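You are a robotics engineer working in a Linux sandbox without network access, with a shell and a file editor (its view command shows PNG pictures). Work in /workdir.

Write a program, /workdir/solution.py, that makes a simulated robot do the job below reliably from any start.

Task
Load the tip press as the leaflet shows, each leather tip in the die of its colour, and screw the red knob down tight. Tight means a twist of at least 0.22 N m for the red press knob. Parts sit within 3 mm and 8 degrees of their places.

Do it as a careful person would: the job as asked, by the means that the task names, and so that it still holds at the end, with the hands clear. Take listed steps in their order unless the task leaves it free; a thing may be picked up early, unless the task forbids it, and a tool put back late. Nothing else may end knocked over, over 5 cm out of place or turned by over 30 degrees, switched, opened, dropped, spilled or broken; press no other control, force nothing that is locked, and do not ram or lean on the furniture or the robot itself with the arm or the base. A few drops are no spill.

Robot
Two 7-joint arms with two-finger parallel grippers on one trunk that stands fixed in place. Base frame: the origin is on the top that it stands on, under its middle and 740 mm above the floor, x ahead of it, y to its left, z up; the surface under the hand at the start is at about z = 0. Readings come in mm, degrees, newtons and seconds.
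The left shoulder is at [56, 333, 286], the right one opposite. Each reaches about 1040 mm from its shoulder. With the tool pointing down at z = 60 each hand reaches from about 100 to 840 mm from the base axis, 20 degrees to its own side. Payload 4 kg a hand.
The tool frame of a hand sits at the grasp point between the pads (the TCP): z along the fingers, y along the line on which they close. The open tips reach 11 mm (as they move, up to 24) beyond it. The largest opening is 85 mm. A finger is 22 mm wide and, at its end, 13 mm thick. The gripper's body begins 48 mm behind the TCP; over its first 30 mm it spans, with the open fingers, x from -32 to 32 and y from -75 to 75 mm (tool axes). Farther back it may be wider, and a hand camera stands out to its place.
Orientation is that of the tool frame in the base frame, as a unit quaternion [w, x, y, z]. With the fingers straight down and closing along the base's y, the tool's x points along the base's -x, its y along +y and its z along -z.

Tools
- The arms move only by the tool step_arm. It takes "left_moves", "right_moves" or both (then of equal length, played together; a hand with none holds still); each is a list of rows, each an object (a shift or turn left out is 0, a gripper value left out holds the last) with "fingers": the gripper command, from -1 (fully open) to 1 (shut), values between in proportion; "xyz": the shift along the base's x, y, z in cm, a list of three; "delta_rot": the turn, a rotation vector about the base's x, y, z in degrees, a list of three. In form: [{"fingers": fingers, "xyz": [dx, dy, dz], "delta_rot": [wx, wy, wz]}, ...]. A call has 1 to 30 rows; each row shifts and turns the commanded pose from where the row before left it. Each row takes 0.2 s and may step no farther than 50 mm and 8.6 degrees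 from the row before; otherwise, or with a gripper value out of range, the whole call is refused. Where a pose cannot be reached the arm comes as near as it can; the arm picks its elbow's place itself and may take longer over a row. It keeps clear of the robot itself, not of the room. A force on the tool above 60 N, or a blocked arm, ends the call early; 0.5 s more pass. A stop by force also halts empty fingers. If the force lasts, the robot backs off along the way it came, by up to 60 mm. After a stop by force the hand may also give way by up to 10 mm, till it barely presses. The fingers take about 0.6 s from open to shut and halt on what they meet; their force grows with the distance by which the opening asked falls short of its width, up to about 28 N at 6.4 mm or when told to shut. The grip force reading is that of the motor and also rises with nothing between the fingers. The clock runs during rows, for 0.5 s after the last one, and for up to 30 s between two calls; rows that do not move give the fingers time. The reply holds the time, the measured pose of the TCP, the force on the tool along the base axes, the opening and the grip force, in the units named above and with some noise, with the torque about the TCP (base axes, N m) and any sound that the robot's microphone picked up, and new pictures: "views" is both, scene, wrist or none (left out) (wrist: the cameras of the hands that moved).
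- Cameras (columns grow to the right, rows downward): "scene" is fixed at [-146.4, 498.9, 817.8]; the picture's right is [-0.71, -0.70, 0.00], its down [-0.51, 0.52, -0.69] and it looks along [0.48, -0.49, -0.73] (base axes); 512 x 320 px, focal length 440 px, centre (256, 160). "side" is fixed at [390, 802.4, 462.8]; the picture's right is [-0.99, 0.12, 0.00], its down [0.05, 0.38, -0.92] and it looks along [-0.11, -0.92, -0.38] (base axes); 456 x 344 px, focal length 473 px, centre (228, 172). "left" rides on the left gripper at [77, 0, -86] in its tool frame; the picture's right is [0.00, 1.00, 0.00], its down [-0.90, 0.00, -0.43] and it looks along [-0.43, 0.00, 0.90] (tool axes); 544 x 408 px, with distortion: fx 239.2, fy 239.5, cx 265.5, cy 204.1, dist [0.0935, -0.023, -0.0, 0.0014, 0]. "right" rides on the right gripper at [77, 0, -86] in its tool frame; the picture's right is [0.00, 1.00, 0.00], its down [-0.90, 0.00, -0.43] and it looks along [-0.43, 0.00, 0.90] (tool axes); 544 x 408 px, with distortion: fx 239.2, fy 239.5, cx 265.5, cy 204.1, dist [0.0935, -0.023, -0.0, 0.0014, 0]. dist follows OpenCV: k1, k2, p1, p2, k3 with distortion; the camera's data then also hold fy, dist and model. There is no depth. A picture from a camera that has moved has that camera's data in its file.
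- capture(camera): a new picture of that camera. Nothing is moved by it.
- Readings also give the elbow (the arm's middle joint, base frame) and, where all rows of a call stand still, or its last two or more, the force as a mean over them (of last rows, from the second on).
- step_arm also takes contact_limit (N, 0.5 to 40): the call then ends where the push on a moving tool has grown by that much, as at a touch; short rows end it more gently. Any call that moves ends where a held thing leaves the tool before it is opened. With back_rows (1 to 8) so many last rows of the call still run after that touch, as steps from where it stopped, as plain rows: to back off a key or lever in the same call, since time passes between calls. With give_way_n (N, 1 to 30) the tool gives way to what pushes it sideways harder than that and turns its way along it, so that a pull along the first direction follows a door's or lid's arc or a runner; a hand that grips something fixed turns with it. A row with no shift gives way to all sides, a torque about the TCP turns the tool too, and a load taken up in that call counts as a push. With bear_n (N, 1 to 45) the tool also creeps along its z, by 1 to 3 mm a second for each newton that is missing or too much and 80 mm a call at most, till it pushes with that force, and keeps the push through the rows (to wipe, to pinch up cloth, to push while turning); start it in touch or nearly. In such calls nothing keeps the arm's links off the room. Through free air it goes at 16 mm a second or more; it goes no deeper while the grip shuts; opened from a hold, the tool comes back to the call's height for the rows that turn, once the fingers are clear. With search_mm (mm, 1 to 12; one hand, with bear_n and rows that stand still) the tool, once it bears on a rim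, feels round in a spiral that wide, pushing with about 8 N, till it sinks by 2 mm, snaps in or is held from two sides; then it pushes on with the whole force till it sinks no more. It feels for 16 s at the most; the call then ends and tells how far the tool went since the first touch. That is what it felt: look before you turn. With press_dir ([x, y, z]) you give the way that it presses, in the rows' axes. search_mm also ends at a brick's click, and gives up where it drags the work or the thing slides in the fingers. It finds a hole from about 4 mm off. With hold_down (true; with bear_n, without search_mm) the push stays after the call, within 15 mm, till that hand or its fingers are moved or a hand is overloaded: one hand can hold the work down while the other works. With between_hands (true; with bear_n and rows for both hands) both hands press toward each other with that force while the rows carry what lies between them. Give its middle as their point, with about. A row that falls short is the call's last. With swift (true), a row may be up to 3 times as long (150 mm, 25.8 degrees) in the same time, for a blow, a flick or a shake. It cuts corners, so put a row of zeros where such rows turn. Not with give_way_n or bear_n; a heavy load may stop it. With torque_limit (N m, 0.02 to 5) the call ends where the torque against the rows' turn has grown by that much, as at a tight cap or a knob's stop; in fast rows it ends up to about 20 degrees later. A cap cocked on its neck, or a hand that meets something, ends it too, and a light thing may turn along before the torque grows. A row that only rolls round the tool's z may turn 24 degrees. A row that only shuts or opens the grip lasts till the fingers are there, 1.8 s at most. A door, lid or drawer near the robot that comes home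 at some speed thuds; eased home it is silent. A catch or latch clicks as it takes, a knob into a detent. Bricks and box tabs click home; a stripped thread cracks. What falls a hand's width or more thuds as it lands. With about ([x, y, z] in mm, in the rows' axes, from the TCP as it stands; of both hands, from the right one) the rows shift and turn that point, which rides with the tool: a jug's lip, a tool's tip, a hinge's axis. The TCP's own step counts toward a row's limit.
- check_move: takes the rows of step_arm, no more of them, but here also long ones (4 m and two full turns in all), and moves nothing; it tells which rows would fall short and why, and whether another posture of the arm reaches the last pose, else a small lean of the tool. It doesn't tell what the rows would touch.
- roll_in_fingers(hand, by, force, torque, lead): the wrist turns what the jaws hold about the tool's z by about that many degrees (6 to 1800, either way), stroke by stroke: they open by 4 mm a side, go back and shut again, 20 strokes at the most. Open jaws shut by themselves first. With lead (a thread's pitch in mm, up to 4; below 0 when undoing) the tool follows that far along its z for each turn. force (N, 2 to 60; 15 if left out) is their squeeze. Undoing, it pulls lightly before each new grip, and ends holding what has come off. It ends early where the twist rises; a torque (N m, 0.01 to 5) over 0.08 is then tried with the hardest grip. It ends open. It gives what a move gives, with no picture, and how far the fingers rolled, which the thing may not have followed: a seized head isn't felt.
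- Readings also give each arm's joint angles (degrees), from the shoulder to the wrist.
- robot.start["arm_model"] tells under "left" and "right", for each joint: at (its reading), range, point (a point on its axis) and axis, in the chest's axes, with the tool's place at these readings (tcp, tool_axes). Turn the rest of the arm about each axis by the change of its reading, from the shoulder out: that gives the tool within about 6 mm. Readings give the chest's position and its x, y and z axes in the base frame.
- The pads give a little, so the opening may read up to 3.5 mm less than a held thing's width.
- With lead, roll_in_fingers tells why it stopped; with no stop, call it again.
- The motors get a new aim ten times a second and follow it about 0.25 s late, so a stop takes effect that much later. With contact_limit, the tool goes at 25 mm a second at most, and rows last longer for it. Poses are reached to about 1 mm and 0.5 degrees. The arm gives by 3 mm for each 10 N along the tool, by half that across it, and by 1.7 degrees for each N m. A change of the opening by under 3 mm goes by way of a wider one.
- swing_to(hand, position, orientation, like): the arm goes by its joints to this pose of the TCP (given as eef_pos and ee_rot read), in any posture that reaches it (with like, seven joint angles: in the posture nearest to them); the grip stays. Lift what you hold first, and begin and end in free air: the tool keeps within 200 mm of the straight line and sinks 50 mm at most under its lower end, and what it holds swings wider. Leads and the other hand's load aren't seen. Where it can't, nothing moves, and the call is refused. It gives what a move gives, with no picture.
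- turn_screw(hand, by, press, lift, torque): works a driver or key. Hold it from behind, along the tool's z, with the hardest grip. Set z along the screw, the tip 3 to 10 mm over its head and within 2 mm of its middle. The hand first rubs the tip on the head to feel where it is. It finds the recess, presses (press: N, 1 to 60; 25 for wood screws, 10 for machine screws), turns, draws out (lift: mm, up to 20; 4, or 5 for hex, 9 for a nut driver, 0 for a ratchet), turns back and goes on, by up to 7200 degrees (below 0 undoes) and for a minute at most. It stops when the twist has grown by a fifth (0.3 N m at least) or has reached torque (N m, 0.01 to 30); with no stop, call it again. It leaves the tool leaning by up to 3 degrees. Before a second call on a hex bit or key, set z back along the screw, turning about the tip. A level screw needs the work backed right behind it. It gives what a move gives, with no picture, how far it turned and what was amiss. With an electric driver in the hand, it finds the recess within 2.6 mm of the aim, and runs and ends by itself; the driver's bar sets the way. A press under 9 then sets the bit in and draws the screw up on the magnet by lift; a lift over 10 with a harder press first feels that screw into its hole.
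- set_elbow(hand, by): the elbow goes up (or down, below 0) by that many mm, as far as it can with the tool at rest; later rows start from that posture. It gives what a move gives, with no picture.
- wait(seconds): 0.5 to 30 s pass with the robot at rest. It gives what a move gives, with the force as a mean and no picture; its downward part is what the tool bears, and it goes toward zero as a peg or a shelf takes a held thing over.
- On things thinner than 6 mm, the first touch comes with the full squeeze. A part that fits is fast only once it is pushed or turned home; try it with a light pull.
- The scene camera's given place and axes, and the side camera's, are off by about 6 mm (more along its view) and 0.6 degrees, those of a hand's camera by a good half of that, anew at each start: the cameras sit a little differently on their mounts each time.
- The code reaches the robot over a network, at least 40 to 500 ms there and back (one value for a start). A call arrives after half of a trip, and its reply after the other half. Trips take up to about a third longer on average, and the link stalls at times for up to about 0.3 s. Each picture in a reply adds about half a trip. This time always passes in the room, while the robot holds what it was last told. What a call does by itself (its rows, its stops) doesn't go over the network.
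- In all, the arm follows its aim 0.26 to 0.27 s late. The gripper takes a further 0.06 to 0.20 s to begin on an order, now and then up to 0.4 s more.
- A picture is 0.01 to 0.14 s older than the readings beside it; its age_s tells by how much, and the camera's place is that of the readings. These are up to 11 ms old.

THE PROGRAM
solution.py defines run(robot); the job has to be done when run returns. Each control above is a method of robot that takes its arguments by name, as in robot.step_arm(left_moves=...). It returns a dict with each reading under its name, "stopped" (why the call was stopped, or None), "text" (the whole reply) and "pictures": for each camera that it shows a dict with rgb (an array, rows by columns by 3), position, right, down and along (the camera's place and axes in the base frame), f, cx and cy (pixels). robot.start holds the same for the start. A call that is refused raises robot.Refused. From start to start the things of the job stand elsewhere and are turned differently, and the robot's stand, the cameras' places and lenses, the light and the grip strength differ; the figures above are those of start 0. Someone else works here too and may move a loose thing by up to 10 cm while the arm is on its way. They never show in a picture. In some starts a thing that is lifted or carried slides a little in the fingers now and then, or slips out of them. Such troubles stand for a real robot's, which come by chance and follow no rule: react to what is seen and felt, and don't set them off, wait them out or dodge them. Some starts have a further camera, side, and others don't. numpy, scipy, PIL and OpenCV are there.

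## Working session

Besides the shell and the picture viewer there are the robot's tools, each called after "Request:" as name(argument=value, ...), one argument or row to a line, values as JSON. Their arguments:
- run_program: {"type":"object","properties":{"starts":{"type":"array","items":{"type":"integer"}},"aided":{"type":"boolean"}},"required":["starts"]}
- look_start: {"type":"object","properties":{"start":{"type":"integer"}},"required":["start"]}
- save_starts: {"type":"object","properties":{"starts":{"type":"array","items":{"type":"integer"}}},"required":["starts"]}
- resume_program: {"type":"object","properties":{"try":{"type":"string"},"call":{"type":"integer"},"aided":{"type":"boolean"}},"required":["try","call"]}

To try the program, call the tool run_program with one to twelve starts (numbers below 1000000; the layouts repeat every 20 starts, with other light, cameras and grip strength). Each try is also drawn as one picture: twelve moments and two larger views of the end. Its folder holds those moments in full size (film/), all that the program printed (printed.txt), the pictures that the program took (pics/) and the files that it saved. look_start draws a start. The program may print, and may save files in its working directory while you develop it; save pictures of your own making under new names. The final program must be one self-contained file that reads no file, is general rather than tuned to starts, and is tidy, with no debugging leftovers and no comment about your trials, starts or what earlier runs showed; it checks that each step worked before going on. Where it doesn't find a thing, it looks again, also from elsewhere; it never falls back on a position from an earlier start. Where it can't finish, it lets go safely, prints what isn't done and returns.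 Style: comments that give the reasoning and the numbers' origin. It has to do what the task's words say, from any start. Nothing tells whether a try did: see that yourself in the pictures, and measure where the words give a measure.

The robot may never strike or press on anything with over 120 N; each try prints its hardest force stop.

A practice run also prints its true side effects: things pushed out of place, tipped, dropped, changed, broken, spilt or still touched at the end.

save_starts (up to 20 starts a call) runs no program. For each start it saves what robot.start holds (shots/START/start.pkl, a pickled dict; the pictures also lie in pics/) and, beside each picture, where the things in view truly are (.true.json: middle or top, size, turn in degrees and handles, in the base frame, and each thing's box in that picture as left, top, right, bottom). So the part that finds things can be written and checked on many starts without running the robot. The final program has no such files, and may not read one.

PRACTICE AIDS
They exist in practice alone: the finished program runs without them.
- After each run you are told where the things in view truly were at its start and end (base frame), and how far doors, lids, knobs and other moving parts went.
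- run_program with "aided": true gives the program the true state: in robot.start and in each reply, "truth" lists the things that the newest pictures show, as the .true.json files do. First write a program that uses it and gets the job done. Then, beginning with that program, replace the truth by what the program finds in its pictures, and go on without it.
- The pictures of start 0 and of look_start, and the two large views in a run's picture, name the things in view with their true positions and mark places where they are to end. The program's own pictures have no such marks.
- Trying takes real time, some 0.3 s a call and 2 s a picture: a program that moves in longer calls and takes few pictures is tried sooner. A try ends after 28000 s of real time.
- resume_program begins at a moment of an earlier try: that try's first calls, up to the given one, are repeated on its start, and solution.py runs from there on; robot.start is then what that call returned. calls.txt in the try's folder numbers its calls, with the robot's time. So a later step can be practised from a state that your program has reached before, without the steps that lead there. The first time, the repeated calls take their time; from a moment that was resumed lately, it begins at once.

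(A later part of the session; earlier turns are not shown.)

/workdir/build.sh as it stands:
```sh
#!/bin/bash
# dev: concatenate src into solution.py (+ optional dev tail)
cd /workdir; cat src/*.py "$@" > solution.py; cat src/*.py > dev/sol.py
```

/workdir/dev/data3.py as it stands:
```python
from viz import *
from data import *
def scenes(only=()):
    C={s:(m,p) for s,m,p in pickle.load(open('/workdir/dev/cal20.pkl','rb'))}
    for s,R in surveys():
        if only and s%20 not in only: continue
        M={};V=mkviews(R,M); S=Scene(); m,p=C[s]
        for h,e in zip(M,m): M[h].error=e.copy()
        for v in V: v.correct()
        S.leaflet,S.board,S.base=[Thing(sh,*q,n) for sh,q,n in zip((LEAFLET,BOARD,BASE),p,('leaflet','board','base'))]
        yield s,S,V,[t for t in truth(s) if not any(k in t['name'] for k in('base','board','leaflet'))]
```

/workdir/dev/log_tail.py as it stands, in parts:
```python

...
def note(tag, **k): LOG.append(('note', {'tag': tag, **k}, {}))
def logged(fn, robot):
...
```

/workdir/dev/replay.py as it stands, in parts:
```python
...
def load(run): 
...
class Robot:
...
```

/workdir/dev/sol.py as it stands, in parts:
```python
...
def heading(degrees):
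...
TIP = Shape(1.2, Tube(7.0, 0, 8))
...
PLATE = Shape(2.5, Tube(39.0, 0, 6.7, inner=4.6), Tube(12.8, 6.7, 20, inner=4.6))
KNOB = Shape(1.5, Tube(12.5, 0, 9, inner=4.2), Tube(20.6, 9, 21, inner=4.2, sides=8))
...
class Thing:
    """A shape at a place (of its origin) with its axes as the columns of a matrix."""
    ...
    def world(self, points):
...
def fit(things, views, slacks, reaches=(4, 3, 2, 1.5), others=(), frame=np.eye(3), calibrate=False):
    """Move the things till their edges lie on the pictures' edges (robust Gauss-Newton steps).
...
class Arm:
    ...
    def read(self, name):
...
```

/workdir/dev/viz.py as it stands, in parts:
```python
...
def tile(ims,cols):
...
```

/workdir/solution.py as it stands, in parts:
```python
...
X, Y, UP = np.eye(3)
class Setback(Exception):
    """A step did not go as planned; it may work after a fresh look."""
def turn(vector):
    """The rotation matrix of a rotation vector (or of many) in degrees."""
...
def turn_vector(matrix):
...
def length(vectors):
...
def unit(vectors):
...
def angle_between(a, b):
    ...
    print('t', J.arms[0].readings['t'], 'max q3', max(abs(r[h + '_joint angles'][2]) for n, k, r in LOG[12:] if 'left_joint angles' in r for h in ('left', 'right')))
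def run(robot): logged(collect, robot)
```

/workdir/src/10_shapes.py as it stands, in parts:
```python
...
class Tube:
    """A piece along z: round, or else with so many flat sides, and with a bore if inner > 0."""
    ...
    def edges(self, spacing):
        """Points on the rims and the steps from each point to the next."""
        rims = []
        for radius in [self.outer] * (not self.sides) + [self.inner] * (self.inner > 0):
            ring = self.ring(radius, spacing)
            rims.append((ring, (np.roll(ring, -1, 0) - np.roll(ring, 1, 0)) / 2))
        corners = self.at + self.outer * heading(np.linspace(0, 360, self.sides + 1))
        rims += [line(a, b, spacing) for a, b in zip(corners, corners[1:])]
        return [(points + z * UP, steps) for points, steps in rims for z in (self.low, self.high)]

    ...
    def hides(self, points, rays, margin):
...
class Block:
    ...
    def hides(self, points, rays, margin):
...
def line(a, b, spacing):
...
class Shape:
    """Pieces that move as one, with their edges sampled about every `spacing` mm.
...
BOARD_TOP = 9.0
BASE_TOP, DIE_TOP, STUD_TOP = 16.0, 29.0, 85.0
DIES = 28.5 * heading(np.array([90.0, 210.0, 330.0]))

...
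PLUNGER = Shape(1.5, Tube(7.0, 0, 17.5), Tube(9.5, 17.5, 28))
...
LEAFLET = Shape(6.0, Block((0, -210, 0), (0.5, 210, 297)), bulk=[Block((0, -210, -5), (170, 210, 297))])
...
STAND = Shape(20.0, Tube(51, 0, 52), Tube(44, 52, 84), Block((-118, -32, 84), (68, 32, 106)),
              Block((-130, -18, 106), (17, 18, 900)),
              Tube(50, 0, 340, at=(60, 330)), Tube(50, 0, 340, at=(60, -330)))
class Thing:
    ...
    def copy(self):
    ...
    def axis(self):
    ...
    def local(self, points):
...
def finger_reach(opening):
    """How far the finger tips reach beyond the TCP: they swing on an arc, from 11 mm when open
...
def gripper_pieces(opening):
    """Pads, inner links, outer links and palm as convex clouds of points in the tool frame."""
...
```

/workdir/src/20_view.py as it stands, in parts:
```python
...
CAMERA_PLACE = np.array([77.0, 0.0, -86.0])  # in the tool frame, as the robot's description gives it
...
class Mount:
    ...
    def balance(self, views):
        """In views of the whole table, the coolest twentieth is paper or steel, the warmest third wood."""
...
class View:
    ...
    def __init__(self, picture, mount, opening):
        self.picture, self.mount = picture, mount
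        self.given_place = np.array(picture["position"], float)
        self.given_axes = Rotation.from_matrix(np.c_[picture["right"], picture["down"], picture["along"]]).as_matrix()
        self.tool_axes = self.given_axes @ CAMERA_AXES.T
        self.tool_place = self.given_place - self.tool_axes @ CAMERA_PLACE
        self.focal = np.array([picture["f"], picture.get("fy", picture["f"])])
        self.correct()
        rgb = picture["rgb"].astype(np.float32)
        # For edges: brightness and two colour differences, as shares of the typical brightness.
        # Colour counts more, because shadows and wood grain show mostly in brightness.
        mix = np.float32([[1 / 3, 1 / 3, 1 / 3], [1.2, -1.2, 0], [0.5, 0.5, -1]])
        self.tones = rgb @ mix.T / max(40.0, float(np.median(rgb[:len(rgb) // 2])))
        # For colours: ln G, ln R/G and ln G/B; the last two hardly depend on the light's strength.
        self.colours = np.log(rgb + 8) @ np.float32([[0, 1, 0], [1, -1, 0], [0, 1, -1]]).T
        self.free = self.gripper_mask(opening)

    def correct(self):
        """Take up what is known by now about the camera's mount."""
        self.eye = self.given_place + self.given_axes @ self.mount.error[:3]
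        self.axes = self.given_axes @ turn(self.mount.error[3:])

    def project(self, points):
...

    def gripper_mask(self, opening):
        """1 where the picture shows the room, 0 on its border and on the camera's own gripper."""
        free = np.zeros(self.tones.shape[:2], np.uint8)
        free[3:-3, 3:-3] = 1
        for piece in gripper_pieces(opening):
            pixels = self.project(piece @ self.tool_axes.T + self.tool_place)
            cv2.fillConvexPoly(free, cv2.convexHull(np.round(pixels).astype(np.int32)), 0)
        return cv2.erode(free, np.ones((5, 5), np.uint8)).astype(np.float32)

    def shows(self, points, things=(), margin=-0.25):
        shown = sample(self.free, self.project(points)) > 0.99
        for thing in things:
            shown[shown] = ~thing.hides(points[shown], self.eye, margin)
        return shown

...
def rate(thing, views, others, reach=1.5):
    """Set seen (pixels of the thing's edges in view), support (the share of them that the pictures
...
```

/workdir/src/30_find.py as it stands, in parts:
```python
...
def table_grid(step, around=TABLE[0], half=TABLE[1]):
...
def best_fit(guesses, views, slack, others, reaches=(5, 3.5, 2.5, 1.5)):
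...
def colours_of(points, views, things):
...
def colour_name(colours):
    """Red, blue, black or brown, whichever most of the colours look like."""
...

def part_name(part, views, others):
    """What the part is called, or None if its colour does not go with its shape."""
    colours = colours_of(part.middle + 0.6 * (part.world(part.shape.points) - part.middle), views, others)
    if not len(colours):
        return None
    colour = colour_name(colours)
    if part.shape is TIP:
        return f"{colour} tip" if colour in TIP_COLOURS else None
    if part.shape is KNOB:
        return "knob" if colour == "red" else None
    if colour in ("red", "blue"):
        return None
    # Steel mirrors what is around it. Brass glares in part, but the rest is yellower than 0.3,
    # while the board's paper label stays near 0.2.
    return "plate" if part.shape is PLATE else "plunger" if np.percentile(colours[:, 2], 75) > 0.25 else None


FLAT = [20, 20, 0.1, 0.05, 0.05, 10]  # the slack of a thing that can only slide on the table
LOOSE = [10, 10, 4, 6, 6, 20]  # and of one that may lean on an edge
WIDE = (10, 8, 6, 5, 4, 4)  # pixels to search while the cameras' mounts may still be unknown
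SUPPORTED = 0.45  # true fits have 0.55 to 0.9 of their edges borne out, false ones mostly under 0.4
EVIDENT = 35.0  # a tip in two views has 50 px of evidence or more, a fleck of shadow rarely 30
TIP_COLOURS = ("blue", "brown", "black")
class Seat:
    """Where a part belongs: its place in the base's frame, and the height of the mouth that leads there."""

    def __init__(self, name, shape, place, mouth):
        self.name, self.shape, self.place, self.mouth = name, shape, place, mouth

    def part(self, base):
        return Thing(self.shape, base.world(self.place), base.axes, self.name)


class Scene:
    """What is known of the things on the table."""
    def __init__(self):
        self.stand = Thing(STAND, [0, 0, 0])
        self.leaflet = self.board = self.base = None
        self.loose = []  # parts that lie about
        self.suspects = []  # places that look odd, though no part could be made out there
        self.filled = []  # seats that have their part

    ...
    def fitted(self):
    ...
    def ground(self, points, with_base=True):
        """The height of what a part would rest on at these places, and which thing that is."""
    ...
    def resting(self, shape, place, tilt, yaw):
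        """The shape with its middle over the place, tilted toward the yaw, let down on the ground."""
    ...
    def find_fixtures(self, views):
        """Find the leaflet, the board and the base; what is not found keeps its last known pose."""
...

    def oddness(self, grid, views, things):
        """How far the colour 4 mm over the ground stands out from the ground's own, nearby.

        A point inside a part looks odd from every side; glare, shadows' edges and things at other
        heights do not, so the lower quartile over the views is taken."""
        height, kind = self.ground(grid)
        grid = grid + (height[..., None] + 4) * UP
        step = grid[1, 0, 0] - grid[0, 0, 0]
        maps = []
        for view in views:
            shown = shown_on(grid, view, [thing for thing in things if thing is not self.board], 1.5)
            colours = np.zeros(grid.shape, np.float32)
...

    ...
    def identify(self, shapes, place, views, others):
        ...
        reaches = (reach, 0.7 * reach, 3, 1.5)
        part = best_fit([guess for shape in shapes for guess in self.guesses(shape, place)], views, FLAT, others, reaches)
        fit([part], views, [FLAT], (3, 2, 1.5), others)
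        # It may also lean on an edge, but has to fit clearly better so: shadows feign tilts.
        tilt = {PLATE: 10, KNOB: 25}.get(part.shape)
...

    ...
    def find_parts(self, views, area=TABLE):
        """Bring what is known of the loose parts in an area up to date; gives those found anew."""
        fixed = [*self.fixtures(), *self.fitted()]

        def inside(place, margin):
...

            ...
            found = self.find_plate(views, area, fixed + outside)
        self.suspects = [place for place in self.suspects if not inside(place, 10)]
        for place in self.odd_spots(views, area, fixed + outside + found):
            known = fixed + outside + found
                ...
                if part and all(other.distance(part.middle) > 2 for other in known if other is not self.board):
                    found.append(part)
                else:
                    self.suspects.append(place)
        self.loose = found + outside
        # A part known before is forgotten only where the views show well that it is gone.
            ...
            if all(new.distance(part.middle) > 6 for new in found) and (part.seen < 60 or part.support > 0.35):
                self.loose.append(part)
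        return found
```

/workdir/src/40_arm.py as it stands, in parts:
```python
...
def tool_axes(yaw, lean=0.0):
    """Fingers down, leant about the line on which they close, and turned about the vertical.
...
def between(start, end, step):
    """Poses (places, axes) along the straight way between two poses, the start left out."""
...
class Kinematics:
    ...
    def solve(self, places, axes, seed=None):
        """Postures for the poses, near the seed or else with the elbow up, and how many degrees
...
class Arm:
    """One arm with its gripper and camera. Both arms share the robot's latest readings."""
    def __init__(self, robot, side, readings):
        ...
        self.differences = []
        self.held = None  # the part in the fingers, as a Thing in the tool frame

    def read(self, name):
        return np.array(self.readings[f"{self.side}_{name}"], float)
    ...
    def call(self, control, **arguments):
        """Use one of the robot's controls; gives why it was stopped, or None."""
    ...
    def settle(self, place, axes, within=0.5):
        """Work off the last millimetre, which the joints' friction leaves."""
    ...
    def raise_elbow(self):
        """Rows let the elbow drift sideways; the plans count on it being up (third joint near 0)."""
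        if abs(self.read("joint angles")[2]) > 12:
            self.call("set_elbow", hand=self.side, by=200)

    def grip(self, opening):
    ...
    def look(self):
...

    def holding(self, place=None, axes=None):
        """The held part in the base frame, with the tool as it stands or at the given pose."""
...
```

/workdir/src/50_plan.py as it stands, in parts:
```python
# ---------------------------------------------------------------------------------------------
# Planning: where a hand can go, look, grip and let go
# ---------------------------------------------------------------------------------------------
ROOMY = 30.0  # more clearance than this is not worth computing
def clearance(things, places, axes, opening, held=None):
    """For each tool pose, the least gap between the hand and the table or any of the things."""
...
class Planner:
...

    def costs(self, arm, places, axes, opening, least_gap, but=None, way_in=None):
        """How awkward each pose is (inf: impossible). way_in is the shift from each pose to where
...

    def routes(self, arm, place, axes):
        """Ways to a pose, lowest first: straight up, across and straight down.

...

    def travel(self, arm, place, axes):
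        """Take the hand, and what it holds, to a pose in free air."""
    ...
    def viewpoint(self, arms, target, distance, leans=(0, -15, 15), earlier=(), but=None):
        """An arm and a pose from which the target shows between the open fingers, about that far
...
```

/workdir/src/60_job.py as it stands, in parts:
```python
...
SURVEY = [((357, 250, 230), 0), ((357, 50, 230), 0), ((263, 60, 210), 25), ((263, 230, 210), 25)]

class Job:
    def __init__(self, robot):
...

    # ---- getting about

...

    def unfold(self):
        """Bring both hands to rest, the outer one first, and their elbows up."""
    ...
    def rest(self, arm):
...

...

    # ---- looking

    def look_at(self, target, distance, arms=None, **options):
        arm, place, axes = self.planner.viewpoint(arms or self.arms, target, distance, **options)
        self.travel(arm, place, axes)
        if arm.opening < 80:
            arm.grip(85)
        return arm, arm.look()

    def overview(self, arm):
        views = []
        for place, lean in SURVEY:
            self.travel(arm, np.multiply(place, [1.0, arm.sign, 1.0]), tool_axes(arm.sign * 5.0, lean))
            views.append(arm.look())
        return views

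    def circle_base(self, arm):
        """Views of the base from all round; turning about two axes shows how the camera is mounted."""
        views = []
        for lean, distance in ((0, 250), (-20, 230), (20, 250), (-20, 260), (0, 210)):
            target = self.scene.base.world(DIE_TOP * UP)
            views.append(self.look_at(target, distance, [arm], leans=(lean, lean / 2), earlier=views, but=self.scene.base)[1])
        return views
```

```bash
cd /workdir && python3 - <<'EOF'
p='src/30_find.py'; s=open(p).read()
s=s.replace('''        part = best_fit([guess for shape in shapes for guess in self.guesses(shape, place)], views, FLAT, others, reaches)
        fit([part], views, [FLAT], (3, 2, 1.5), others)
''','''        guesses = [guess for shape in shapes for guess in self.guesses(shape, place)]
        part = best_fit(guesses, views, FLAT, others, reaches)
        if part.evidence < EVIDENT / 3:
            return None
        # A fit can catch on a shadow's edge, so the best and the upright guess start again from all round.
        starts = dict.fromkeys([part, next(guess for guess in guesses if guess.shape is shapes[-1])])
        guesses = [Thing(start.shape, start.place + 4.5 * heading(yaw), start.axes) for start in starts for yaw in range(0, 360, 60)]
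        part = best_fit([part, *guesses], views, FLAT, others, (4, 3, 2, 1.5))
''')
a=s.index("def part_name("); b=s.index("FLAT = [20")
s=s[:a]+'''def part_name(part, views, others):
    """What the part is called, or None if its colour does not go with its shape."""
    colours = colours_of(part.middle + 0.6 * (part.world(part.shape.points) - part.middle), views, others)
    around = colours_of(part.middle + heading(np.arange(0, 360, 10.0)) * (part.shape.size + 12), views, others)
    if not len(colours) or not len(around):
        return None
    colour = colour_name(colours)
    if part.shape is TIP:
        # Black leather is half as bright as the wood around it or less; print on paper is not.
        pale = colour == "black" and np.percentile(colours[:, 0], 70) > np.percentile(around[:, 0], 60) - 0.25
        return f"{colour} tip" if colour in TIP_COLOURS and not pale else None
    if part.shape is KNOB:
        return "knob" if colour == "red" else None
    if colour in ("red", "blue"):
        return None
    # Steel mirrors what is around it. Brass glares in part, but the rest is yellower than 0.3,
    # while the board's paper label stays near 0.2.
    return "plate" if part.shape is PLATE else "plunger" if np.percentile(colours[:, 2], 85) > 0.27 else None


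'''+s[b:]
open(p,'w').write(s)
EOF
./build.sh dev/log_tail.py dev/collect_tail.py; cd dev; export OMP_NUM_THREADS=1 OPENBLAS_NUM_THREADS=1; (python3 t19.py 0 > o1.txt 2>&1 & python3 t19.py 1 > o2.txt 2>&1; wait); cat o1.txt o2.txt | grep -v "close.*tip\|close.*knob";  (python3 t16.py 0 1 2 3 4 5 6 7 8 9 > o1.txt 2>&1 & python3 t16.py 10 11 12 13 14 15 16 17 18 19 > o2.txt 2>&1; wait); cat o1.txt o2.txt | grep -B1 "^   "
```

```text
013_start42 t17 
  close brass plunger 82 82 s0.62 t1 [-0.7 -0.2 -0.1] 
  close pressure plate 10 9 s0.64 t1 [1.9 0.9 0.2] 
013_start46 t30 
  close brass plunger 82 82 s0.64 t4 [-0.2 -1.9 -0.1] 
013_start50 t30 
  close brass plunger 82 82 s0.64 t4 [ 0.2 -1.  -0.2] 
  close pressure plate 8 8 s0.64 t1 [ 0.5 -0.1 -0.2] 
012_start11 t26 
  close brass plunger 180 180 s0.73 t1 [ 0.4  0.2 -0.1] 
013_start45 t23 
   WRONG brass plunger [209.0, -112.0, 23.0] 0 as plunger e1.1 tilt180 s0.51 ev99
013_start47 t29 
013_start59 t24 
  close brass plunger 82 82 s0.65 t3 [ 0.2  0.3 -0.1] 
5 t24 susp22 
   FALSE brown tip [ 194.1 -164.4   13.4] tilt0 s0.83 ev93
--
19 t21 susp23 
   MISSING brass plunger [225.0, 180.0, 23.0] 0
   WRONG brass plunger [186.0, 215.0, 9.0] 82 as plunger e6.0 tilt82 s0.59 ev114
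```

```bash
cd /workdir && python3 - <<'EOF'
p='src/10_shapes.py'; s=open(p).read()
s=s.replace("corners = self.at + self.outer * heading(np.linspace(0, 360, self.sides + 1))","corners = self.at + self.outer * heading((np.arange(self.sides + 1) + 0.5) * 360 / max(self.sides, 1))")
s=s.replace("BASE_TOP, DIE_TOP, STUD_TOP = 16.0, 29.0, 85.0\n","BASE_TOP, DIE_TOP, STUD_TOP = 16.0, 29.0, 85.0\n")
open(p,'w').write(s)

p='src/20_view.py'; s=open(p).read()
s=s.replace('''    def correct(self):''','''    def blank(self, points):
        """Leave out what lies behind a convex cloud of points."""
        cv2.fillConvexPoly(self.free, cv2.convexHull(np.round(self.project(points)).astype(np.int32)), 0)

    def correct(self):''')
s=s.replace('''        self.free = self.gripper_mask(opening)
''','''        # 1 where the picture shows the room, 0 on its border and on the camera's own gripper.
        self.free = np.pad(np.ones(np.subtract(rgb.shape[:2], 6), np.float32), 3)
        for piece in gripper_pieces(opening):
            self.blank(piece @ self.tool_axes.T + self.tool_place)
        self.free = cv2.erode(self.free, np.ones((5, 5), np.uint8))
''')
a=s.index("    def gripper_mask("); b=s.index("    def shows(")
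s=s[:a]+s[b:]
open(p,'w').write(s)

p='src/30_find.py'; s=open(p).read()
s=s.replace("        self.suspects = []  # places that look odd, though no part could be made out there\n","")
s=s.replace("        self.suspects = [place for place in self.suspects if not inside(place, 10)]\n","")
s=s.replace('''                    found.append(part)
                else:
                    self.suspects.append(place)
''','''                    found.append(part)
''')
s=s.replace("up to date; gives those found anew.","up to date.")
s=s.replace('''                self.loose.append(part)
        return found
''','''                self.loose.append(part)
''')
s=s.replace('''    """Where a part belongs: its place in the base's frame, and the height of the mouth that leads there."""

    def __init__(self, name, shape, place, mouth):
        self.name, self.shape, self.place, self.mouth = name, shape, place, mouth
''','''    """Where a part belongs, in the base's frame; the mouth that leads there is at a given height,
    and the fingers can take the part `depth` into it."""

    def __init__(self, name, shape, place, mouth, depth):
        self.name, self.shape, self.place, self.depth = name, shape, place, depth
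        self.mouth = place * [1, 1, 0] + mouth * UP
''')
s=s.replace('''    def oddness(self''','''    def seats(self, views):
        """The seats in the leaflet's order, with the dies' colours as the views show them."""
        rims = [self.base.world(die + DIE_TOP * UP + 10 * heading(np.arange(0, 360, 15.0))) for die in DIES]
        colours = [colour_name(colours_of(rim, views, [self.base])) for rim in rims]
        if sorted(colours) != sorted(TIP_COLOURS):
            raise Setback(f"the dies look {', '.join(colours)}")
        # The parts stack up from the base's top. A tip is let go 3.5 mm deep, where the fingers meet
        # the die; the knob slides 6.5 mm down the stud before its thread begins.
        heights = BASE_TOP + np.cumsum([0, TIP.height, PLUNGER.height, PLATE.height])
        return [*(Seat(f"{colour} tip", TIP, die + heights[0] * UP, DIE_TOP, 3.5) for colour, die in zip(colours, DIES)),
                *(Seat("plunger", PLUNGER, die + heights[1] * UP, DIE_TOP, DIE_TOP - heights[1]) for die in DIES),
                Seat("plate", PLATE, heights[2] * UP, STUD_TOP, STUD_TOP - heights[2]),
                Seat("knob", KNOB, heights[3] * UP, STUD_TOP, 6.5)]

    def oddness(self''')
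open(p,'w').write(s)

p='src/40_arm.py'; s=open(p).read()
s=s.replace('''[2]) > 12:''','''[2]) > 30:''')
s=s.replace('''        self.held = None  # the part in the fingers, as a Thing in the tool frame
''','''        self.held = None  # the part in the fingers, as a Thing in the tool frame
        self.held_width = 0.0
''')
s=s.replace('''    def holding(self''','''    def has_part(self):
        """The pads give by up to 3.5 mm, and the knob is 3 mm wider over its corners."""
        return -4 < self.opening - self.held_width < 4

    def holding(self''')
open(p,'w').write(s)

p='src/50_plan.py'; s=open(p).read()
a=s.index("    def costs("); b=s.index("    def routes(")
s=s[:a]+'''    def costs(self, arm, places, axes, opening, least_gap, way_in=None):
        """How awkward each pose is (inf: impossible). way_in is the shift from each pose to where
        the hand comes from in a straight line; that stretch has to be free as well."""
        joints, room = arm.kinematics.solve(places, axes)
        shares = (0,) if way_in is None else (0, 0.2, 0.55, 1)
        gaps = np.full((len(shares), len(places)), ROOMY)
        for gap, share in zip(gaps, shares):
            ok = np.flatnonzero((room > 0.5) & (gaps.min(0) >= least_gap))
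            if len(ok):
                moved = (places + share * way_in if share else places)[ok]
                gap[ok] = clearance(self.scene.things(), moved, axes[ok], opening)
                if share == 1:
                    further, further_room = arm.kinematics.solve(moved, axes[ok])
                    room[ok] = np.where(np.abs(further - joints[ok]).max(1) < 45, np.minimum(room[ok], further_room), -99)
        cost = (np.abs(joints - arm.read("joint angles")).max(1) / 200 + 2 * np.maximum(0, 1 - room / 8)
                + 2 * np.maximum(0, 1 - (gaps[:2] - least_gap) / 6).sum(0) + np.maximum(0, -arm.sign * places[:, 1] - 100) / 100)
        for other, place, turned in self.failed:
            alike = (length(places - place) < 60) & (length(turn_vector(axes @ turned.T)) < 35)
            cost += 3 * (alike & (other is arm))
        return np.where((room > 0.5) & (gaps.min(0) >= least_gap), cost, np.inf)

'''+s[b:]
s=s.replace("# Planning: where a hand can go, look, grip and let go","# Planning: where a hand can go and look from")
open(p,'w').write(s)
EOF
cat > src/55_grasp.py <<'EOF'
# ---------------------------------------------------------------------------------------------
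# Planning: how to grip a part and where to let it go
# ---------------------------------------------------------------------------------------------

APPROACH = 45.0  # the hand stops this far short of a part or a mouth to look
SPARE = 14.0  # the fingers open this much wider than the part on the way in, and half of it to let go
FLOOR = 3.0  # they stay this far off the ground
YAWS = np.arange(0.0, 360, 15)
# Where on the pad the middle of a grip may lie: across it (the pad is 22 mm wide) and back from its end.
ACROSS, BACK = (a.ravel() for a in np.meshgrid(np.arange(-10.0, 11), np.arange(-2.5, 10)))


class Pinch:
    """A way to grip a shape: by the wall between two heights, or else by its two ends.

    To go to its seat, the fingers have to stay `clear` above the part's underside."""

    def __init__(self, width, low, high, clear=None, ends=False):
        self.width, self.middle, self.clear = width, (low + high) / 2 * UP, clear
        if ends:
            self.touch = 4 * heading(np.arange(0, 360, 40.0))
            self.turns = np.concatenate([turn(np.outer(YAWS, UP)) @ turn(side * X) for side in (90, -90)])
        else:
            self.touch = np.outer(np.linspace(low, high, 17), UP) - self.middle
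            self.turns = tool_axes(*(a.ravel() for a in np.meshgrid(YAWS, YAWS)))

    def fingers_over(self, shape, turns, down):
        """How far the finger tips stay above the part's lowest point, for each turn of the tool (in
        the part's frame) and each spot on the pad; down is given in the tool frame."""
        down = np.broadcast_to(down, (len(turns), 3))
        lowest = ((shape.points - self.middle) @ turns @ down[..., None]).max(1)
        corner = np.abs(down[:, :2]) @ [11, (self.width + SPARE) / 2 + 13]
        return lowest - (corner[:, None] - ACROSS * down[:, :1] + BACK * down[:, 2:])

    def looseness(self, turns):
        """A cost for how little of the part lies between the pads, for each turn and spot."""
        touch = (self.touch @ turns)[:, None]
        share = np.mean((np.abs(touch[..., 0] + ACROSS[:, None]) <= 11) & (touch[..., 2] <= BACK[:, None]), -1)
        return np.where(share > 0.4, 3 * (1 - share) + np.abs(ACROSS) / 15 + np.abs(BACK - 7) / 30, np.inf)


PINCHES = {TIP: [Pinch(14, 0, 8, clear=3.45), Pinch(8, 0, 8, ends=True)],
           PLUNGER: [Pinch(19, 17.5, 28, clear=12), Pinch(28, 0, 28, ends=True)],
           PLATE: [Pinch(25.6, 6.7, 20, clear=9.5), Pinch(78, 0, 6.7)],
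           KNOB: [Pinch(38, 9, 21, clear=7)]}


class Grasp:
    """An arm, the part as it is to lie in the tool frame, and the lean for setting it aside."""

    def __init__(self, arm, held, width, lean):
        self.arm, self.held, self.width, self.lean = arm, held, width, lean

    def pose(self, part):
        axes = part.axes @ self.held.axes.T
        return part.place - axes @ self.held.place, axes


def seat_pose(base, seat, held, yaw, height):
    """The tool pose (or poses, for many yaws) that holds the part in line with its seat, with its
    underside that far above the mouth."""
    closing = unit(Y - held.axis[1] * held.axis)
    axes = base.axes @ turn(np.multiply.outer(yaw, UP)) @ np.array([np.cross(closing, held.axis), closing, held.axis])
    return base.world(seat.mouth + height * UP) - axes @ held.place, axes


def tilt_cost(shape, tilt):
    """How bad it is to let a part go at this tilt: it rights itself from up to 35 degrees, lies
    down gently near 90, stays overturned near 180, and topples from the angles between."""
    tilt = np.minimum(tilt, 180 - tilt) if shape is TIP else tilt  # both faces of a tip are alike
    return np.interp(tilt, [0, 35, 45, 70, 80, 100, 110, 170, 180], [0, 3.5, 9, 9, 6, 6, 9, 13, 11])


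class GraspPlanner(Planner):
    def seat_costs(self, arm, seat, held, width):
        """How awkward it is to seat the held part, for each of the YAWS."""
        base = self.scene.base
        places, axes = seat_pose(base, seat, held, YAWS, FLOOR - seat.depth)
        cost = self.costs(arm, places, axes, min(85, width + SPARE / 2), 2.0, (APPROACH + seat.depth) * base.axis)
        if seat.mouth[:2].any():  # the stud should not hide the die from the camera
            stud, mouth = Thing(Shape(9, Tube(12, DIE_TOP + 10, STUD_TOP)), base.place, base.axes), base.world(seat.mouth)
            cost += [2 * stud.hides(mouth[None], eye)[0] for eye in places + axes @ CAMERA_PLACE]
        return cost

    def grips(self, part, pinch, to_seat):
        """The grips of one kind with the tool at most 55 degrees off the vertical, each with the
        best spot on the pad and lean for letting go: costs, held parts and leans."""
        turns = pinch.turns[(part.axes @ pinch.turns)[:, 2, 2] < -np.cos(np.radians(55))]
        upright = turns[:, 2]  # the part's axis in the tool frame
        cost = pinch.looseness(turns)
        cost[pinch.fingers_over(part.shape, turns, -(part.axes @ turns)[:, 2]) < FLOOR] = np.inf
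        if part.shape is KNOB:  # by two flats rather than by two corners
            cost += np.sin(4 * np.arctan2(turns[:, :1, 1], turns[:, 1:2, 1])) ** 2
        leans = np.arange(-45.0, 46, 15)
        if to_seat:
            cost[pinch.fingers_over(part.shape, turns, -upright) < pinch.clear] = np.inf
            costs = (cost + angle_between(upright, -UP)[:, None] / 12)[:, None]
        else:
            costs = np.stack([cost + tilt_cost(part.shape, angle_between(upright, -down))[:, None] + abs(lean) / 60
                              + np.maximum(0, FLOOR - pinch.fingers_over(part.shape, turns, down)) / 3
                              for lean, down in zip(leans, -tool_axes(0 * leans, leans)[:, 2])], 1)
        grips = []
        for turned, cost in zip(turns, costs):
            lean, spot = np.unravel_index(np.argmin(cost), cost.shape)
            middle = np.array([ACROSS[spot], 0, finger_reach(pinch.width) - BACK[spot]])
            if np.isfinite(cost[lean, spot]):
                grips.append((cost[lean, spot], Thing(part.shape, middle - pinch.middle @ turned, turned.T, part.name), leans[lean]))
        return grips

    def grasp(self, arms, part, seat=None):
        """The best grasp that takes the part to the seat or, with none, sets it aside more upright."""
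        best, least = None, np.inf
        for pinch in PINCHES[part.shape][:1 if seat else None]:
            grips = sorted(self.grips(part, pinch, seat), key=lambda grip: grip[0])
            opening = min(85, pinch.width + SPARE)
            seating = {}
            for first, arm in itertools.product(range(0, len(grips), 24), arms):
                # 2 is the least that a pose near the ground adds, so later grips cannot do better.
                if grips[first][0] + 2 > least:
                    break
                costs, helds, leans = zip(*grips[first:first + 24])
                grasps = [Grasp(arm, held, pinch.width, lean) for held, lean in zip(helds, leans)]
                places, axes = map(np.array, zip(*(grasp.pose(part) for grasp in grasps)))
                # The fingers reach farther as they shut.
                places += axes[:, :, 2] * (finger_reach(pinch.width) - finger_reach(opening))
                costs = np.add(costs, self.costs(arm, places, axes, opening, 2.0, APPROACH * UP))
                for grasp, cost in zip(grasps, costs):
                    if seat and cost < least:
                        key = (arm, *np.round(grasp.held.axis, 2))
                        if key not in seating:
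                            seating[key] = self.seat_costs(arm, seat, grasp.held, pinch.width).min()
                        cost += seating[key] - 1
                    if cost < least:
                        best, least = grasp, cost
        return best

    def free_pose(self, arm, lean):
        """A pose that sets the held part on level ground, where either hand can take it again."""
        spots = table_grid(20.0, (280, 0), (160, 300)).reshape(-1, 3)
        around = spots[:, None] + 45 * heading(np.arange(0, 360, 30.0))
        height = self.scene.ground(around)[0]
        spots[:, 2] = height[:, 0]
        room = np.min([thing.distance(spots) - 40 * (thing.shape in (LEAFLET, STAND)) for thing in self.scene.things(self.scene.board)], 0)
        from_shoulder = np.minimum(*(length(spots[:, :2] - [56, side * 333]) for side in (1, -1)))
        cost = (np.maximum(0, 80 - room) / 8 + 3 * (np.ptp(height, axis=1) > 0.5) + np.maximum(0, 290 - from_shoulder) / 20
                + length(spots - arm.place)[:] / 300)
        best = np.argsort(cost)[:8]
        axes = np.tile(tool_axes(YAWS, lean + 0 * YAWS), (len(best), 1, 1))
        part, pads = arm.held.world(arm.held.shape.points), gripper_pieces(arm.opening)[0]
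        lift = max(-(part @ axes[0, 2]).min(), FLOOR - (pads @ axes[0, 2]).min())
        places = np.repeat(spots[best], len(YAWS), 0) - (axes @ arm.held.middle) * [1, 1, 0] + lift * UP
        costs = np.repeat(cost[best], len(YAWS)) + self.costs(arm, places, axes, min(85, arm.opening + SPARE), 2.0, APPROACH * UP)
        if not np.isfinite(costs.min()):
            raise Setback(f"there is no room to set the {arm.held.name} down")
        return places[np.argmin(costs)], axes[np.argmin(costs)]


EOF
python3 - <<'EOF'
p='/workdir/src/60_job.py'; s=open(p).read()
a=s.index("class Job:"); b=s.index("    # ---- getting about")
s=s[:a]+'''ATTEMPTS = 8  # for each step; setting a part aside to grip it anew counts as one
TOUCH = 3.0  # N: well over the force reading's noise, and under the 7 N that slide the base
# Where to try next, along the tool's x and y, if a part lands on the rim. One camera tells x least well.
NUDGES = [(0, 0), (1, 0), (-1, 0), (0, 1), (0, -1), (2, 0), (-2, 0), (3.2, 0), (-3.2, 0)]
TORQUE = 0.3  # N m: the 0.22 asked for, with a margin for the reading's noise
PITCH = 1.25  # of an M8 thread


class Job:
    def __init__(self, robot):
        readings = dict(robot.start)
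        self.arms = [Arm(robot, side, readings) for side in ("left", "right")]
        self.scene = Scene()
        self.planner = GraspPlanner(self.scene)
        self.seats = []
        self.base_known = self.tight = False

'''+s[b:]
a=s.index("    # ---- looking")
s=s[:a]+'''    # ---- looking

    def look_at(self, target, distance, arms=None, **options):
        arm, place, axes = self.planner.viewpoint(arms or self.arms, target, distance, **options)
        self.travel(arm, place, axes)
        return arm, self.look_round(arm)

    @staticmethod
    def look_round(arm):
        """A picture of the room, with as little of the hand in the way as can be."""
        if arm.opening < 80 and not arm.held:
            arm.grip(85)
        view = arm.look()
        if arm.held:
            view.blank(arm.holding().world(1.2 * arm.held.shape.bounds))
        return view

    def look_twice(self, target, but=None):
        """Two views from different sides; the first is from high enough to allow for surprises."""
        arm, first = self.look_at(target, 220, but=but)
        return [first, self.look_at(target, 175, [arm], leans=(-15, 0, 15), earlier=[first], but=but)[1]]

    def overview(self):
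        views = []
        for arm, (place, lean) in itertools.product(self.arms, SURVEY):
            self.travel(arm, np.multiply(place, [1.0, arm.sign, 1.0]), tool_axes(arm.sign * 5.0, lean))
            views.append(self.look_round(arm))
        for arm in self.arms:
            arm.mount.balance([view for view in views if view.mount is arm.mount])
        return views

    def circle_base(self, arm):
        """Views of the base from all round; turning about two axes shows how the camera is mounted."""
        views = []
        for lean, distance in ((0, 250), (-20, 230), (20, 250), (-20, 260), (0, 210)):
            target = self.scene.base.world(DIE_TOP * UP)
            views.append(self.look_at(target, distance, [arm], leans=(lean, lean / 2), earlier=views, but=self.scene.base)[1])
        return views

    def survey(self):
        """Find everything, and measure the base and the cameras' mounts together."""
        scene = self.scene
        views = self.overview()
        scene.base = None
        scene.find_fixtures(views)
        if not (scene.base and scene.leaflet):
            raise Setback("the base and the leaflet were not both seen")
        close = [view for arm in self.arms[::-1] for view in self.circle_base(arm)]
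        things = [thing for thing in (scene.base, scene.board) if thing]
        fit(things, views + close, [LOOSE, FLAT][:len(things)], (10, 8, 6, 4, 3, 2, 1.5, 1.5),
            [scene.stand, scene.leaflet, *scene.fitted()], calibrate=True)
        if scene.base.support < SUPPORTED:
            raise Setback("the base could not be measured")
        fit([scene.leaflet], views + close, [FLAT], others=things)
        self.seats = self.seats or scene.seats(close)
        scene.find_parts(views + close)
        self.base_known = True

    def follow_base(self, views, others=()):
        """Take up how far the base has slid, if it is still about where it was."""
        base = self.scene.base.copy()
        fit([base], views, [FLAT], (5, 3, 2, 1.5), [*self.scene.things(self.scene.base), *others])
        if base.support < 0.35:
            self.base_known = False
            raise Setback("the base is not where it was")
        self.scene.base.place, self.scene.base.axes = base.place, base.axes

    def examine(self, place, name):
        """Look closely at a place; gives the part of that name that lies there, if one does."""
        views = self.look_twice(place)
        # Wide enough to show where a part went that was moved by 100 mm.
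        self.scene.find_parts(views, (place[:2], (135, 135)))
        there = [part for part in self.scene.loose if length((part.middle - place)[:2]) < 30]
        self.scene.loose = [part for part in self.scene.loose if part not in there or part.support > SUPPORTED or part.name != name]
        return next((part for part in there if part.name == name and part.support > SUPPORTED), None)

    def searches(self):
        """Ever wider searches for a part that is not where it was thought to be; yields after each."""
        yield
        self.scene.find_parts(self.overview())
        yield
        places = table_grid(150.0, (340, 75), (300, 525)).reshape(-1, 3)
        for place in sorted(places, key=lambda place: length(place - self.scene.base.place)):
            if min(self.scene.leaflet.distance(place), self.scene.stand.distance(place)) > 10:
                self.examine(place, None)
                yield

    def locate(self, name):
        """A loose part of this name, seen from close by just now."""
        for _ in self.searches():
            for _ in range(5):
                named = [part for part in self.scene.loose if part.name == name]
                if not named:
                    break
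                # What lies on the press goes first, since it is in the way; then the surest.
                likeliest = max(named, key=lambda part: part.support + (self.scene.base.distance(part.middle) < 25))
                part = self.examine(likeliest.middle, name)
                if part:
                    return part
        raise Setback(f"no {name} can be seen")

    def measure_held(self, arm, view):
        """Fit the held part to the picture: first as it was gripped, then as if it had slid."""
        if not arm.has_part():
            raise Setback(f"the {arm.held.name} has left the fingers")
        spin = 10 if arm.held.shape is KNOB else 0.3
        firm, slid = (arm.holding(view.tool_place, view.tool_axes) for _ in range(2))
        fit([firm], [view], [[3, 2, 0.1, 0.3, 0.5, spin]], (4, 3, 2, 1.5), frame=view.tool_axes)
        fit([slid], [view], [[6, 1, 5, 0.3, 10, spin]], (10, 8, 6, 4, 3, 2, 1.5), frame=view.tool_axes)
        part = slid if slid.support > firm.support + 0.12 else firm
        if part.support > 0.3:
            arm.held.place, arm.held.axes = (part.place - view.tool_place) @ view.tool_axes, view.tool_axes.T @ part.axes
        return part

    # ---- handling

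    @staticmethod
    def move(arm, place, axes, step=15.0, **options):
        stopped = arm.line(place, axes, step, **options)
        if stopped:
            raise Setback(f"the {arm.side} hand was stopped: {stopped}")

    def reach_round(self, arm, place, axes, way_in):
        """Bring the open fingers round a part; the last 30 mm, the parts' height, by feel."""
        self.move(arm, place + 30 * way_in, axes)
        self.move(arm, place + 6 * way_in, axes, 4, contact_limit=TOUCH + 1)
        arm.settle(place + 3 * way_in, axes)
        self.move(arm, place, axes, 1.5, contact_limit=TOUCH + 1)

    def pick(self, part, grasp):
        arm = grasp.arm
        place, axes = grasp.pose(part)
        arm.grip(grasp.width + SPARE)
        self.travel(arm, place + APPROACH * UP, axes)
        fit([part], [arm.look()], [FLAT], (5, 3, 2, 1.5), self.scene.things(part))
        if part.seen > 30 and part.support < 0.35:
            raise Setback(f"the {part.name} is no longer where it was")
        place, axes = grasp.pose(part)
        self.planner.failed.append((arm, place, axes))  # unless it turns out well
        self.reach_round(arm, place, axes, UP)
        arm.grip(0)
        arm.held_width = grasp.width
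        if not arm.has_part():
            width = arm.opening
            arm.grip(grasp.width + SPARE)
            raise Setback(f"the fingers shut to {width:.1f} mm, not on a {part.name}")
        self.planner.failed.pop()
        self.scene.loose.remove(part)
        # Shutting centres the part along y; along x and z it stays where it lay.
        arm.held = grasp.held
        arm.held.place += (place - arm.place) @ axes * [1, 0, 1]
        self.move(arm, place + APPROACH * UP, axes, 10)

    def let_go(self, arm, way_out):
        part = arm.holding()
        arm.grip(arm.opening + SPARE / 2 + 1)
        arm.held = None
        self.scene.loose.insert(0, part)
        self.move(arm, arm.place + way_out, arm.axes, 10)
        return part

    def set_aside(self, arm, lean):
        """Put the held part down on free ground."""
        self.measure_held(arm, arm.look())
        place, axes = self.planner.free_pose(arm, lean)
        self.travel(arm, place + APPROACH * UP, axes)
        arm.line(place + 8 * UP, axes, 4, contact_limit=TOUCH)
        arm.line(place - 1.5 * UP, axes, 1, contact_limit=TOUCH)
        if not arm.has_part():
            raise Setback(f"the {arm.held.name} has left the fingers")
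        self.let_go(arm, APPROACH * UP)

    def insert(self, arm, seat):
        """Take the held part into its seat's mouth, and let it go there."""
        base = self.scene.base
        costs = self.planner.seat_costs(arm, seat, arm.held, arm.held_width)
        if not np.isfinite(costs.min()):
            raise Setback(f"the {seat.name} cannot be seated as it is held")

        def pose(height, nudge=(0, 0)):
            place, axes = seat_pose(base, seat, arm.held, YAWS[np.argmin(costs)], height)
            return place + nudge[0] * np.cross(axes[:, 1], -base.axis) + nudge[1] * axes[:, 1], axes

        # Part and mouth are measured in the same picture, so the camera's errors cancel.
        self.travel(arm, *pose(APPROACH))
        for height in (12, 3):
            view = arm.look()
            self.follow_base([view], [self.measure_held(arm, view)])
            self.move(arm, *pose(height))
        for nudge in NUDGES:
            arm.settle(*pose(2.5, nudge), within=0.35)
            arm.line(*pose(-seat.depth - 3, nudge), 1, contact_limit=TOUCH)
            if not arm.has_part():
                raise Setback(f"the {seat.name} has left the fingers")
            depth = seat.mouth[2] - base.local(arm.holding().place)[2]
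            if depth > min(seat.depth / 2, 4):
                return self.let_go(arm, (depth + APPROACH) * base.axis)
            self.move(arm, *pose(3.5, nudge))
        raise Setback(f"the {seat.name} does not go in")

    def seated(self, seat):
        """Look whether the seat has its part."""
        scene = self.scene
        meant = seat.part(scene.base)
        scene.loose = [part for part in scene.loose if length((part.middle - meant.middle)[:2]) > 8]
        views = self.look_twice(meant.middle + meant.shape.height / 2 * UP, but=scene.base)
        self.follow_base(views, [meant])
        meant = seat.part(scene.base)
        if seat.shape is TIP:
            return True
        # The part may have stuck anywhere between the mouth and the seat.
        rises = np.arange(0, seat.mouth[2] - seat.place[2] + 1, 4)
        guesses = [Thing(seat.shape, meant.place + rise * meant.axis, meant.axes @ turn(spin * UP), seat.name)
                   for rise in rises for spin in ((0, 15, 30) if seat.shape is KNOB else (0,))]
        part = best_fit(guesses, views, LOOSE, scene.things())
        off = meant.local(part.place)
        highest = seat.mouth[2] - seat.place[2] - seat.depth + 2.5
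        if part.support < SUPPORTED:
            return False
        if length(off[:2]) < 3 and -2.5 < off[2] < highest and angle_between(part.axis, meant.axis) < 8:
            return True
        scene.loose.insert(0, part)
        return False

    def fill(self, seat, again):
        """One attempt at a seat; gives whether it has its part now."""
        if not (again and self.seated(seat)):
            part = self.locate(seat.name)
            grasp = tilt_cost(part.shape, angle_between(part.axis, UP)) < 3.5 and self.planner.grasp(self.arms, part, seat)
            if not grasp:
                grasp = self.planner.grasp(self.arms, part)
                if not grasp:
                    raise Setback(f"no hand can grip the {part.name} at {np.round(part.middle)}")
                self.pick(part, grasp)
                self.set_aside(grasp.arm, grasp.lean)
                return False
            self.pick(part, grasp)
            self.insert(grasp.arm, seat)
            if not self.seated(seat):
                raise Setback(f"the {seat.name} is not in its seat")
        self.scene.filled.append(seat)
        return True

    def measure_knob(self, views):
        """The knob on the stud, and how far it is above its seat."""
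        seat, base = self.seats[-1], self.scene.base
        meant = seat.part(base)
        guesses = [Thing(KNOB, meant.place + rise * meant.axis, meant.axes @ turn(spin * UP), "knob")
                   for rise in (0, 4, 8) for spin in (0, 15, 30)]
        knob = best_fit(guesses, views, LOOSE, [thing for thing in self.scene.things() if thing.shape is not KNOB])
        if knob.support < SUPPORTED:
            self.scene.filled.remove(seat)
            raise Setback("the knob is not on the stud")
        return knob, meant.local(knob.place)[2]

    def tighten(self):
        """One attempt at screwing the knob down; gives whether it is tight."""
        base, seat = self.scene.base, self.seats[-1]
        views = self.look_twice(base.world(seat.place + KNOB.height * UP), but=base)
        self.follow_base(views)
        rise = self.measure_knob(views)[1]
        pinch = PINCHES[KNOB][0]
        held = Thing(KNOB, (finger_reach(pinch.width) + 8) * UP, tool_axes(0.0))
        height = seat.place[2] + rise - seat.mouth[2]
        # A stroke turns the hand by up to 150 degrees, so it needs room all round.
        options = []
        for arm in self.arms:
            places, axes = seat_pose(base, seat, held, YAWS, height)
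            costs = np.minimum(self.planner.costs(arm, places, axes, 60, 2.0, APPROACH * base.axis), 99)
            middling = np.abs(arm.kinematics.solve(places, axes)[0][:, 6]) / 60
            options += [(cost, arm, yaw) for cost, yaw in zip(costs + middling + np.percentile(costs, 75), YAWS)]
        cost, arm, yaw = min(options, key=lambda option: option[0])
        if cost > 99:
            raise Setback("no hand has room to turn the knob")
        arm.grip(pinch.width + 20)
        self.travel(arm, *seat_pose(base, seat, held, yaw, height + APPROACH))
        self.follow_base([arm.look()])
        self.reach_round(arm, *seat_pose(base, seat, held, yaw, height), base.axis)
        # 8 mm of thread take six turns; twelve allow for slip.
        for _ in range(6):
            stopped = arm.call("roll_in_fingers", hand=arm.side, by=720, force=15, torque=TORQUE, lead=PITCH)
            if stopped:
                break
        self.move(arm, arm.place + APPROACH * base.axis, arm.axes, 10)
        views = self.look_twice(base.world(seat.place + KNOB.height * UP), but=base)
        self.follow_base(views)
        rise = self.measure_knob(views)[1]
        if "torque asked for" not in (stopped or "") or rise > 2:
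            raise Setback(f"the knob stands {rise:.1f} mm above the plate; turning ended with: {stopped}")
        return True

    # ---- the whole job

    def recover(self):
        """After a setback: back off, find the base if it is lost, and empty the hands."""
        for arm in self.arms:
            if arm.place[2] < 170:
                arm.line(arm.place + 30 * UP, arm.axes, 10, contact_limit=15)
            if arm.held:
                arm.grip(0)
            if arm.held and not arm.has_part():
                # The search for it begins under the hand.
                fallen = self.scene.resting(arm.held.shape, arm.holding().middle, 0, 0)
                fallen.name, fallen.support, arm.held = arm.held.name, 2.0, None
                self.scene.loose.insert(0, fallen)
        if not self.base_known:
            self.survey()
        for arm in self.arms:
            if arm.held:
                self.set_aside(arm, min(range(-45, 46, 15), key=lambda lean: -(tool_axes(0.0, lean) @ arm.held.axis)[2]))

    def work(self):
        """Do the next open step till all are done, or till one has used up its attempts."""
        self.unfold()
        attempts, upset = {}, False
        while not self.tight:
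            seat = next((seat for seat in self.seats if seat not in self.scene.filled), None)
            attempts[seat] = attempts.get(seat, 0) + 1
            if attempts[seat] > ATTEMPTS:
                return
            again, upset = upset, False
            try:
                if again:
                    self.recover()
                if not self.base_known:
                    self.survey()
                elif seat:
                    self.fill(seat, again)
                elif self.seats and len(self.scene.filled) == len(self.seats):
                    self.tight = self.tighten()
            except Setback as setback:
                print(f"Setback: {setback}.")
                upset = True

    def finish(self):
        """Put down what is held, take the hands clear and say how things stand."""
        try:
            if not self.tight and self.seats:
                self.base_known = True
                self.recover()
            for arm in self.arms:
                self.rest(arm)
        except Setback as setback:
            print(f"The hands could not be cleared: {setback}.")
        missing = [seat.name for seat in self.seats if seat not in self.scene.filled] if self.seats else ["all parts"]
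        print("Done: the press is loaded and its knob is tight." if self.tight else
              f"Not done: {', '.join(missing) or 'nothing'} still to be put in, and the knob is not tight.")
'''
open(p,'w').write(s)
open('/workdir/src/70_run.py','w').write('''

def run(robot):
    job = Job(robot)
    try:
        job.work()
    except Setback as setback:
        print(f"Setback: {setback}.")
    job.finish()
''')
EOF
cat > dev/trace_tail.py <<'EOF'

# ---- dev tracing
VERBOSE = 1
def _wrap(cls, name, after):
    fn = getattr(cls, name)
    def w(*a, **k):
        r = fn(*a, **k); after(r, *a, **k); return r
    setattr(cls, name, w)
def _tp(t): return (t.name, t.place.copy(), t.axes.copy(), t.support)
def say(*a):
    note('say', text=' '.join(map(str, a)))
    if VERBOSE: print(*a)
def quiet(*a): note('say', text=' '.join(map(str, a)))
_wrap(Job, 'survey', lambda r, J: (note('survey', mounts=[(a.mount.error.copy(), a.mount.grey, a.mount.wood) for a in J.arms], things=[_tp(t) for t in J.scene.things()]),
    quiet('survey base', J.scene.base.middle, round(J.scene.base.support, 2), [p.name for p in J.scene.loose])))
_wrap(Job, 'locate', lambda r, J, n: quiet('located', n, r.middle, 'tilt', round(angle_between(r.axis, UP)), round(r.support, 2)))
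_wrap(Job, 'pick', lambda r, J, p, g: quiet('picked', g.arm.side, 'held', g.held.place, 'lam', round(angle_between(g.held.axis, -UP)), 'w', g.arm.opening, 'sup', round(p.support, 2)))
_mh = Job.measure_held
def mh(J, arm, view):
    before = _tp(arm.held); r = _mh(J, arm, view)
    note('held', before=before, after=_tp(arm.held), base=_tp(J.scene.base), filled=len(J.scene.filled))
    quiet('  held shift', arm.held.place - before[1], 'turn', turn_vector(arm.held.axes @ before[2].T), round(r.support, 2)); return r
Job.measure_held = mh
_fb = Job.follow_base
def fb(J, views, others=()):
    b = J.scene.base.copy(); _fb(J, views, others); c = J.scene.base.copy(); rate(c, views, [*J.scene.things(J.scene.base), *others])
    quiet('  base shift', c.place - b.place, round(turn_vector(c.axes @ b.axes.T)[2], 2), round(c.support, 2))
Job.follow_base = fb
_ln = Arm.line
def ln(arm, place, axes, step=20.0, **o):
    p0 = arm.place; r = _ln(arm, place, axes, step, **o)
    if step == 1 and arm.held: quiet('  push', 'from', p0 - place, 'to', arm.place - place, 'F', arm.read('ft_force'), r and r[:40])
    return r
Arm.line = ln
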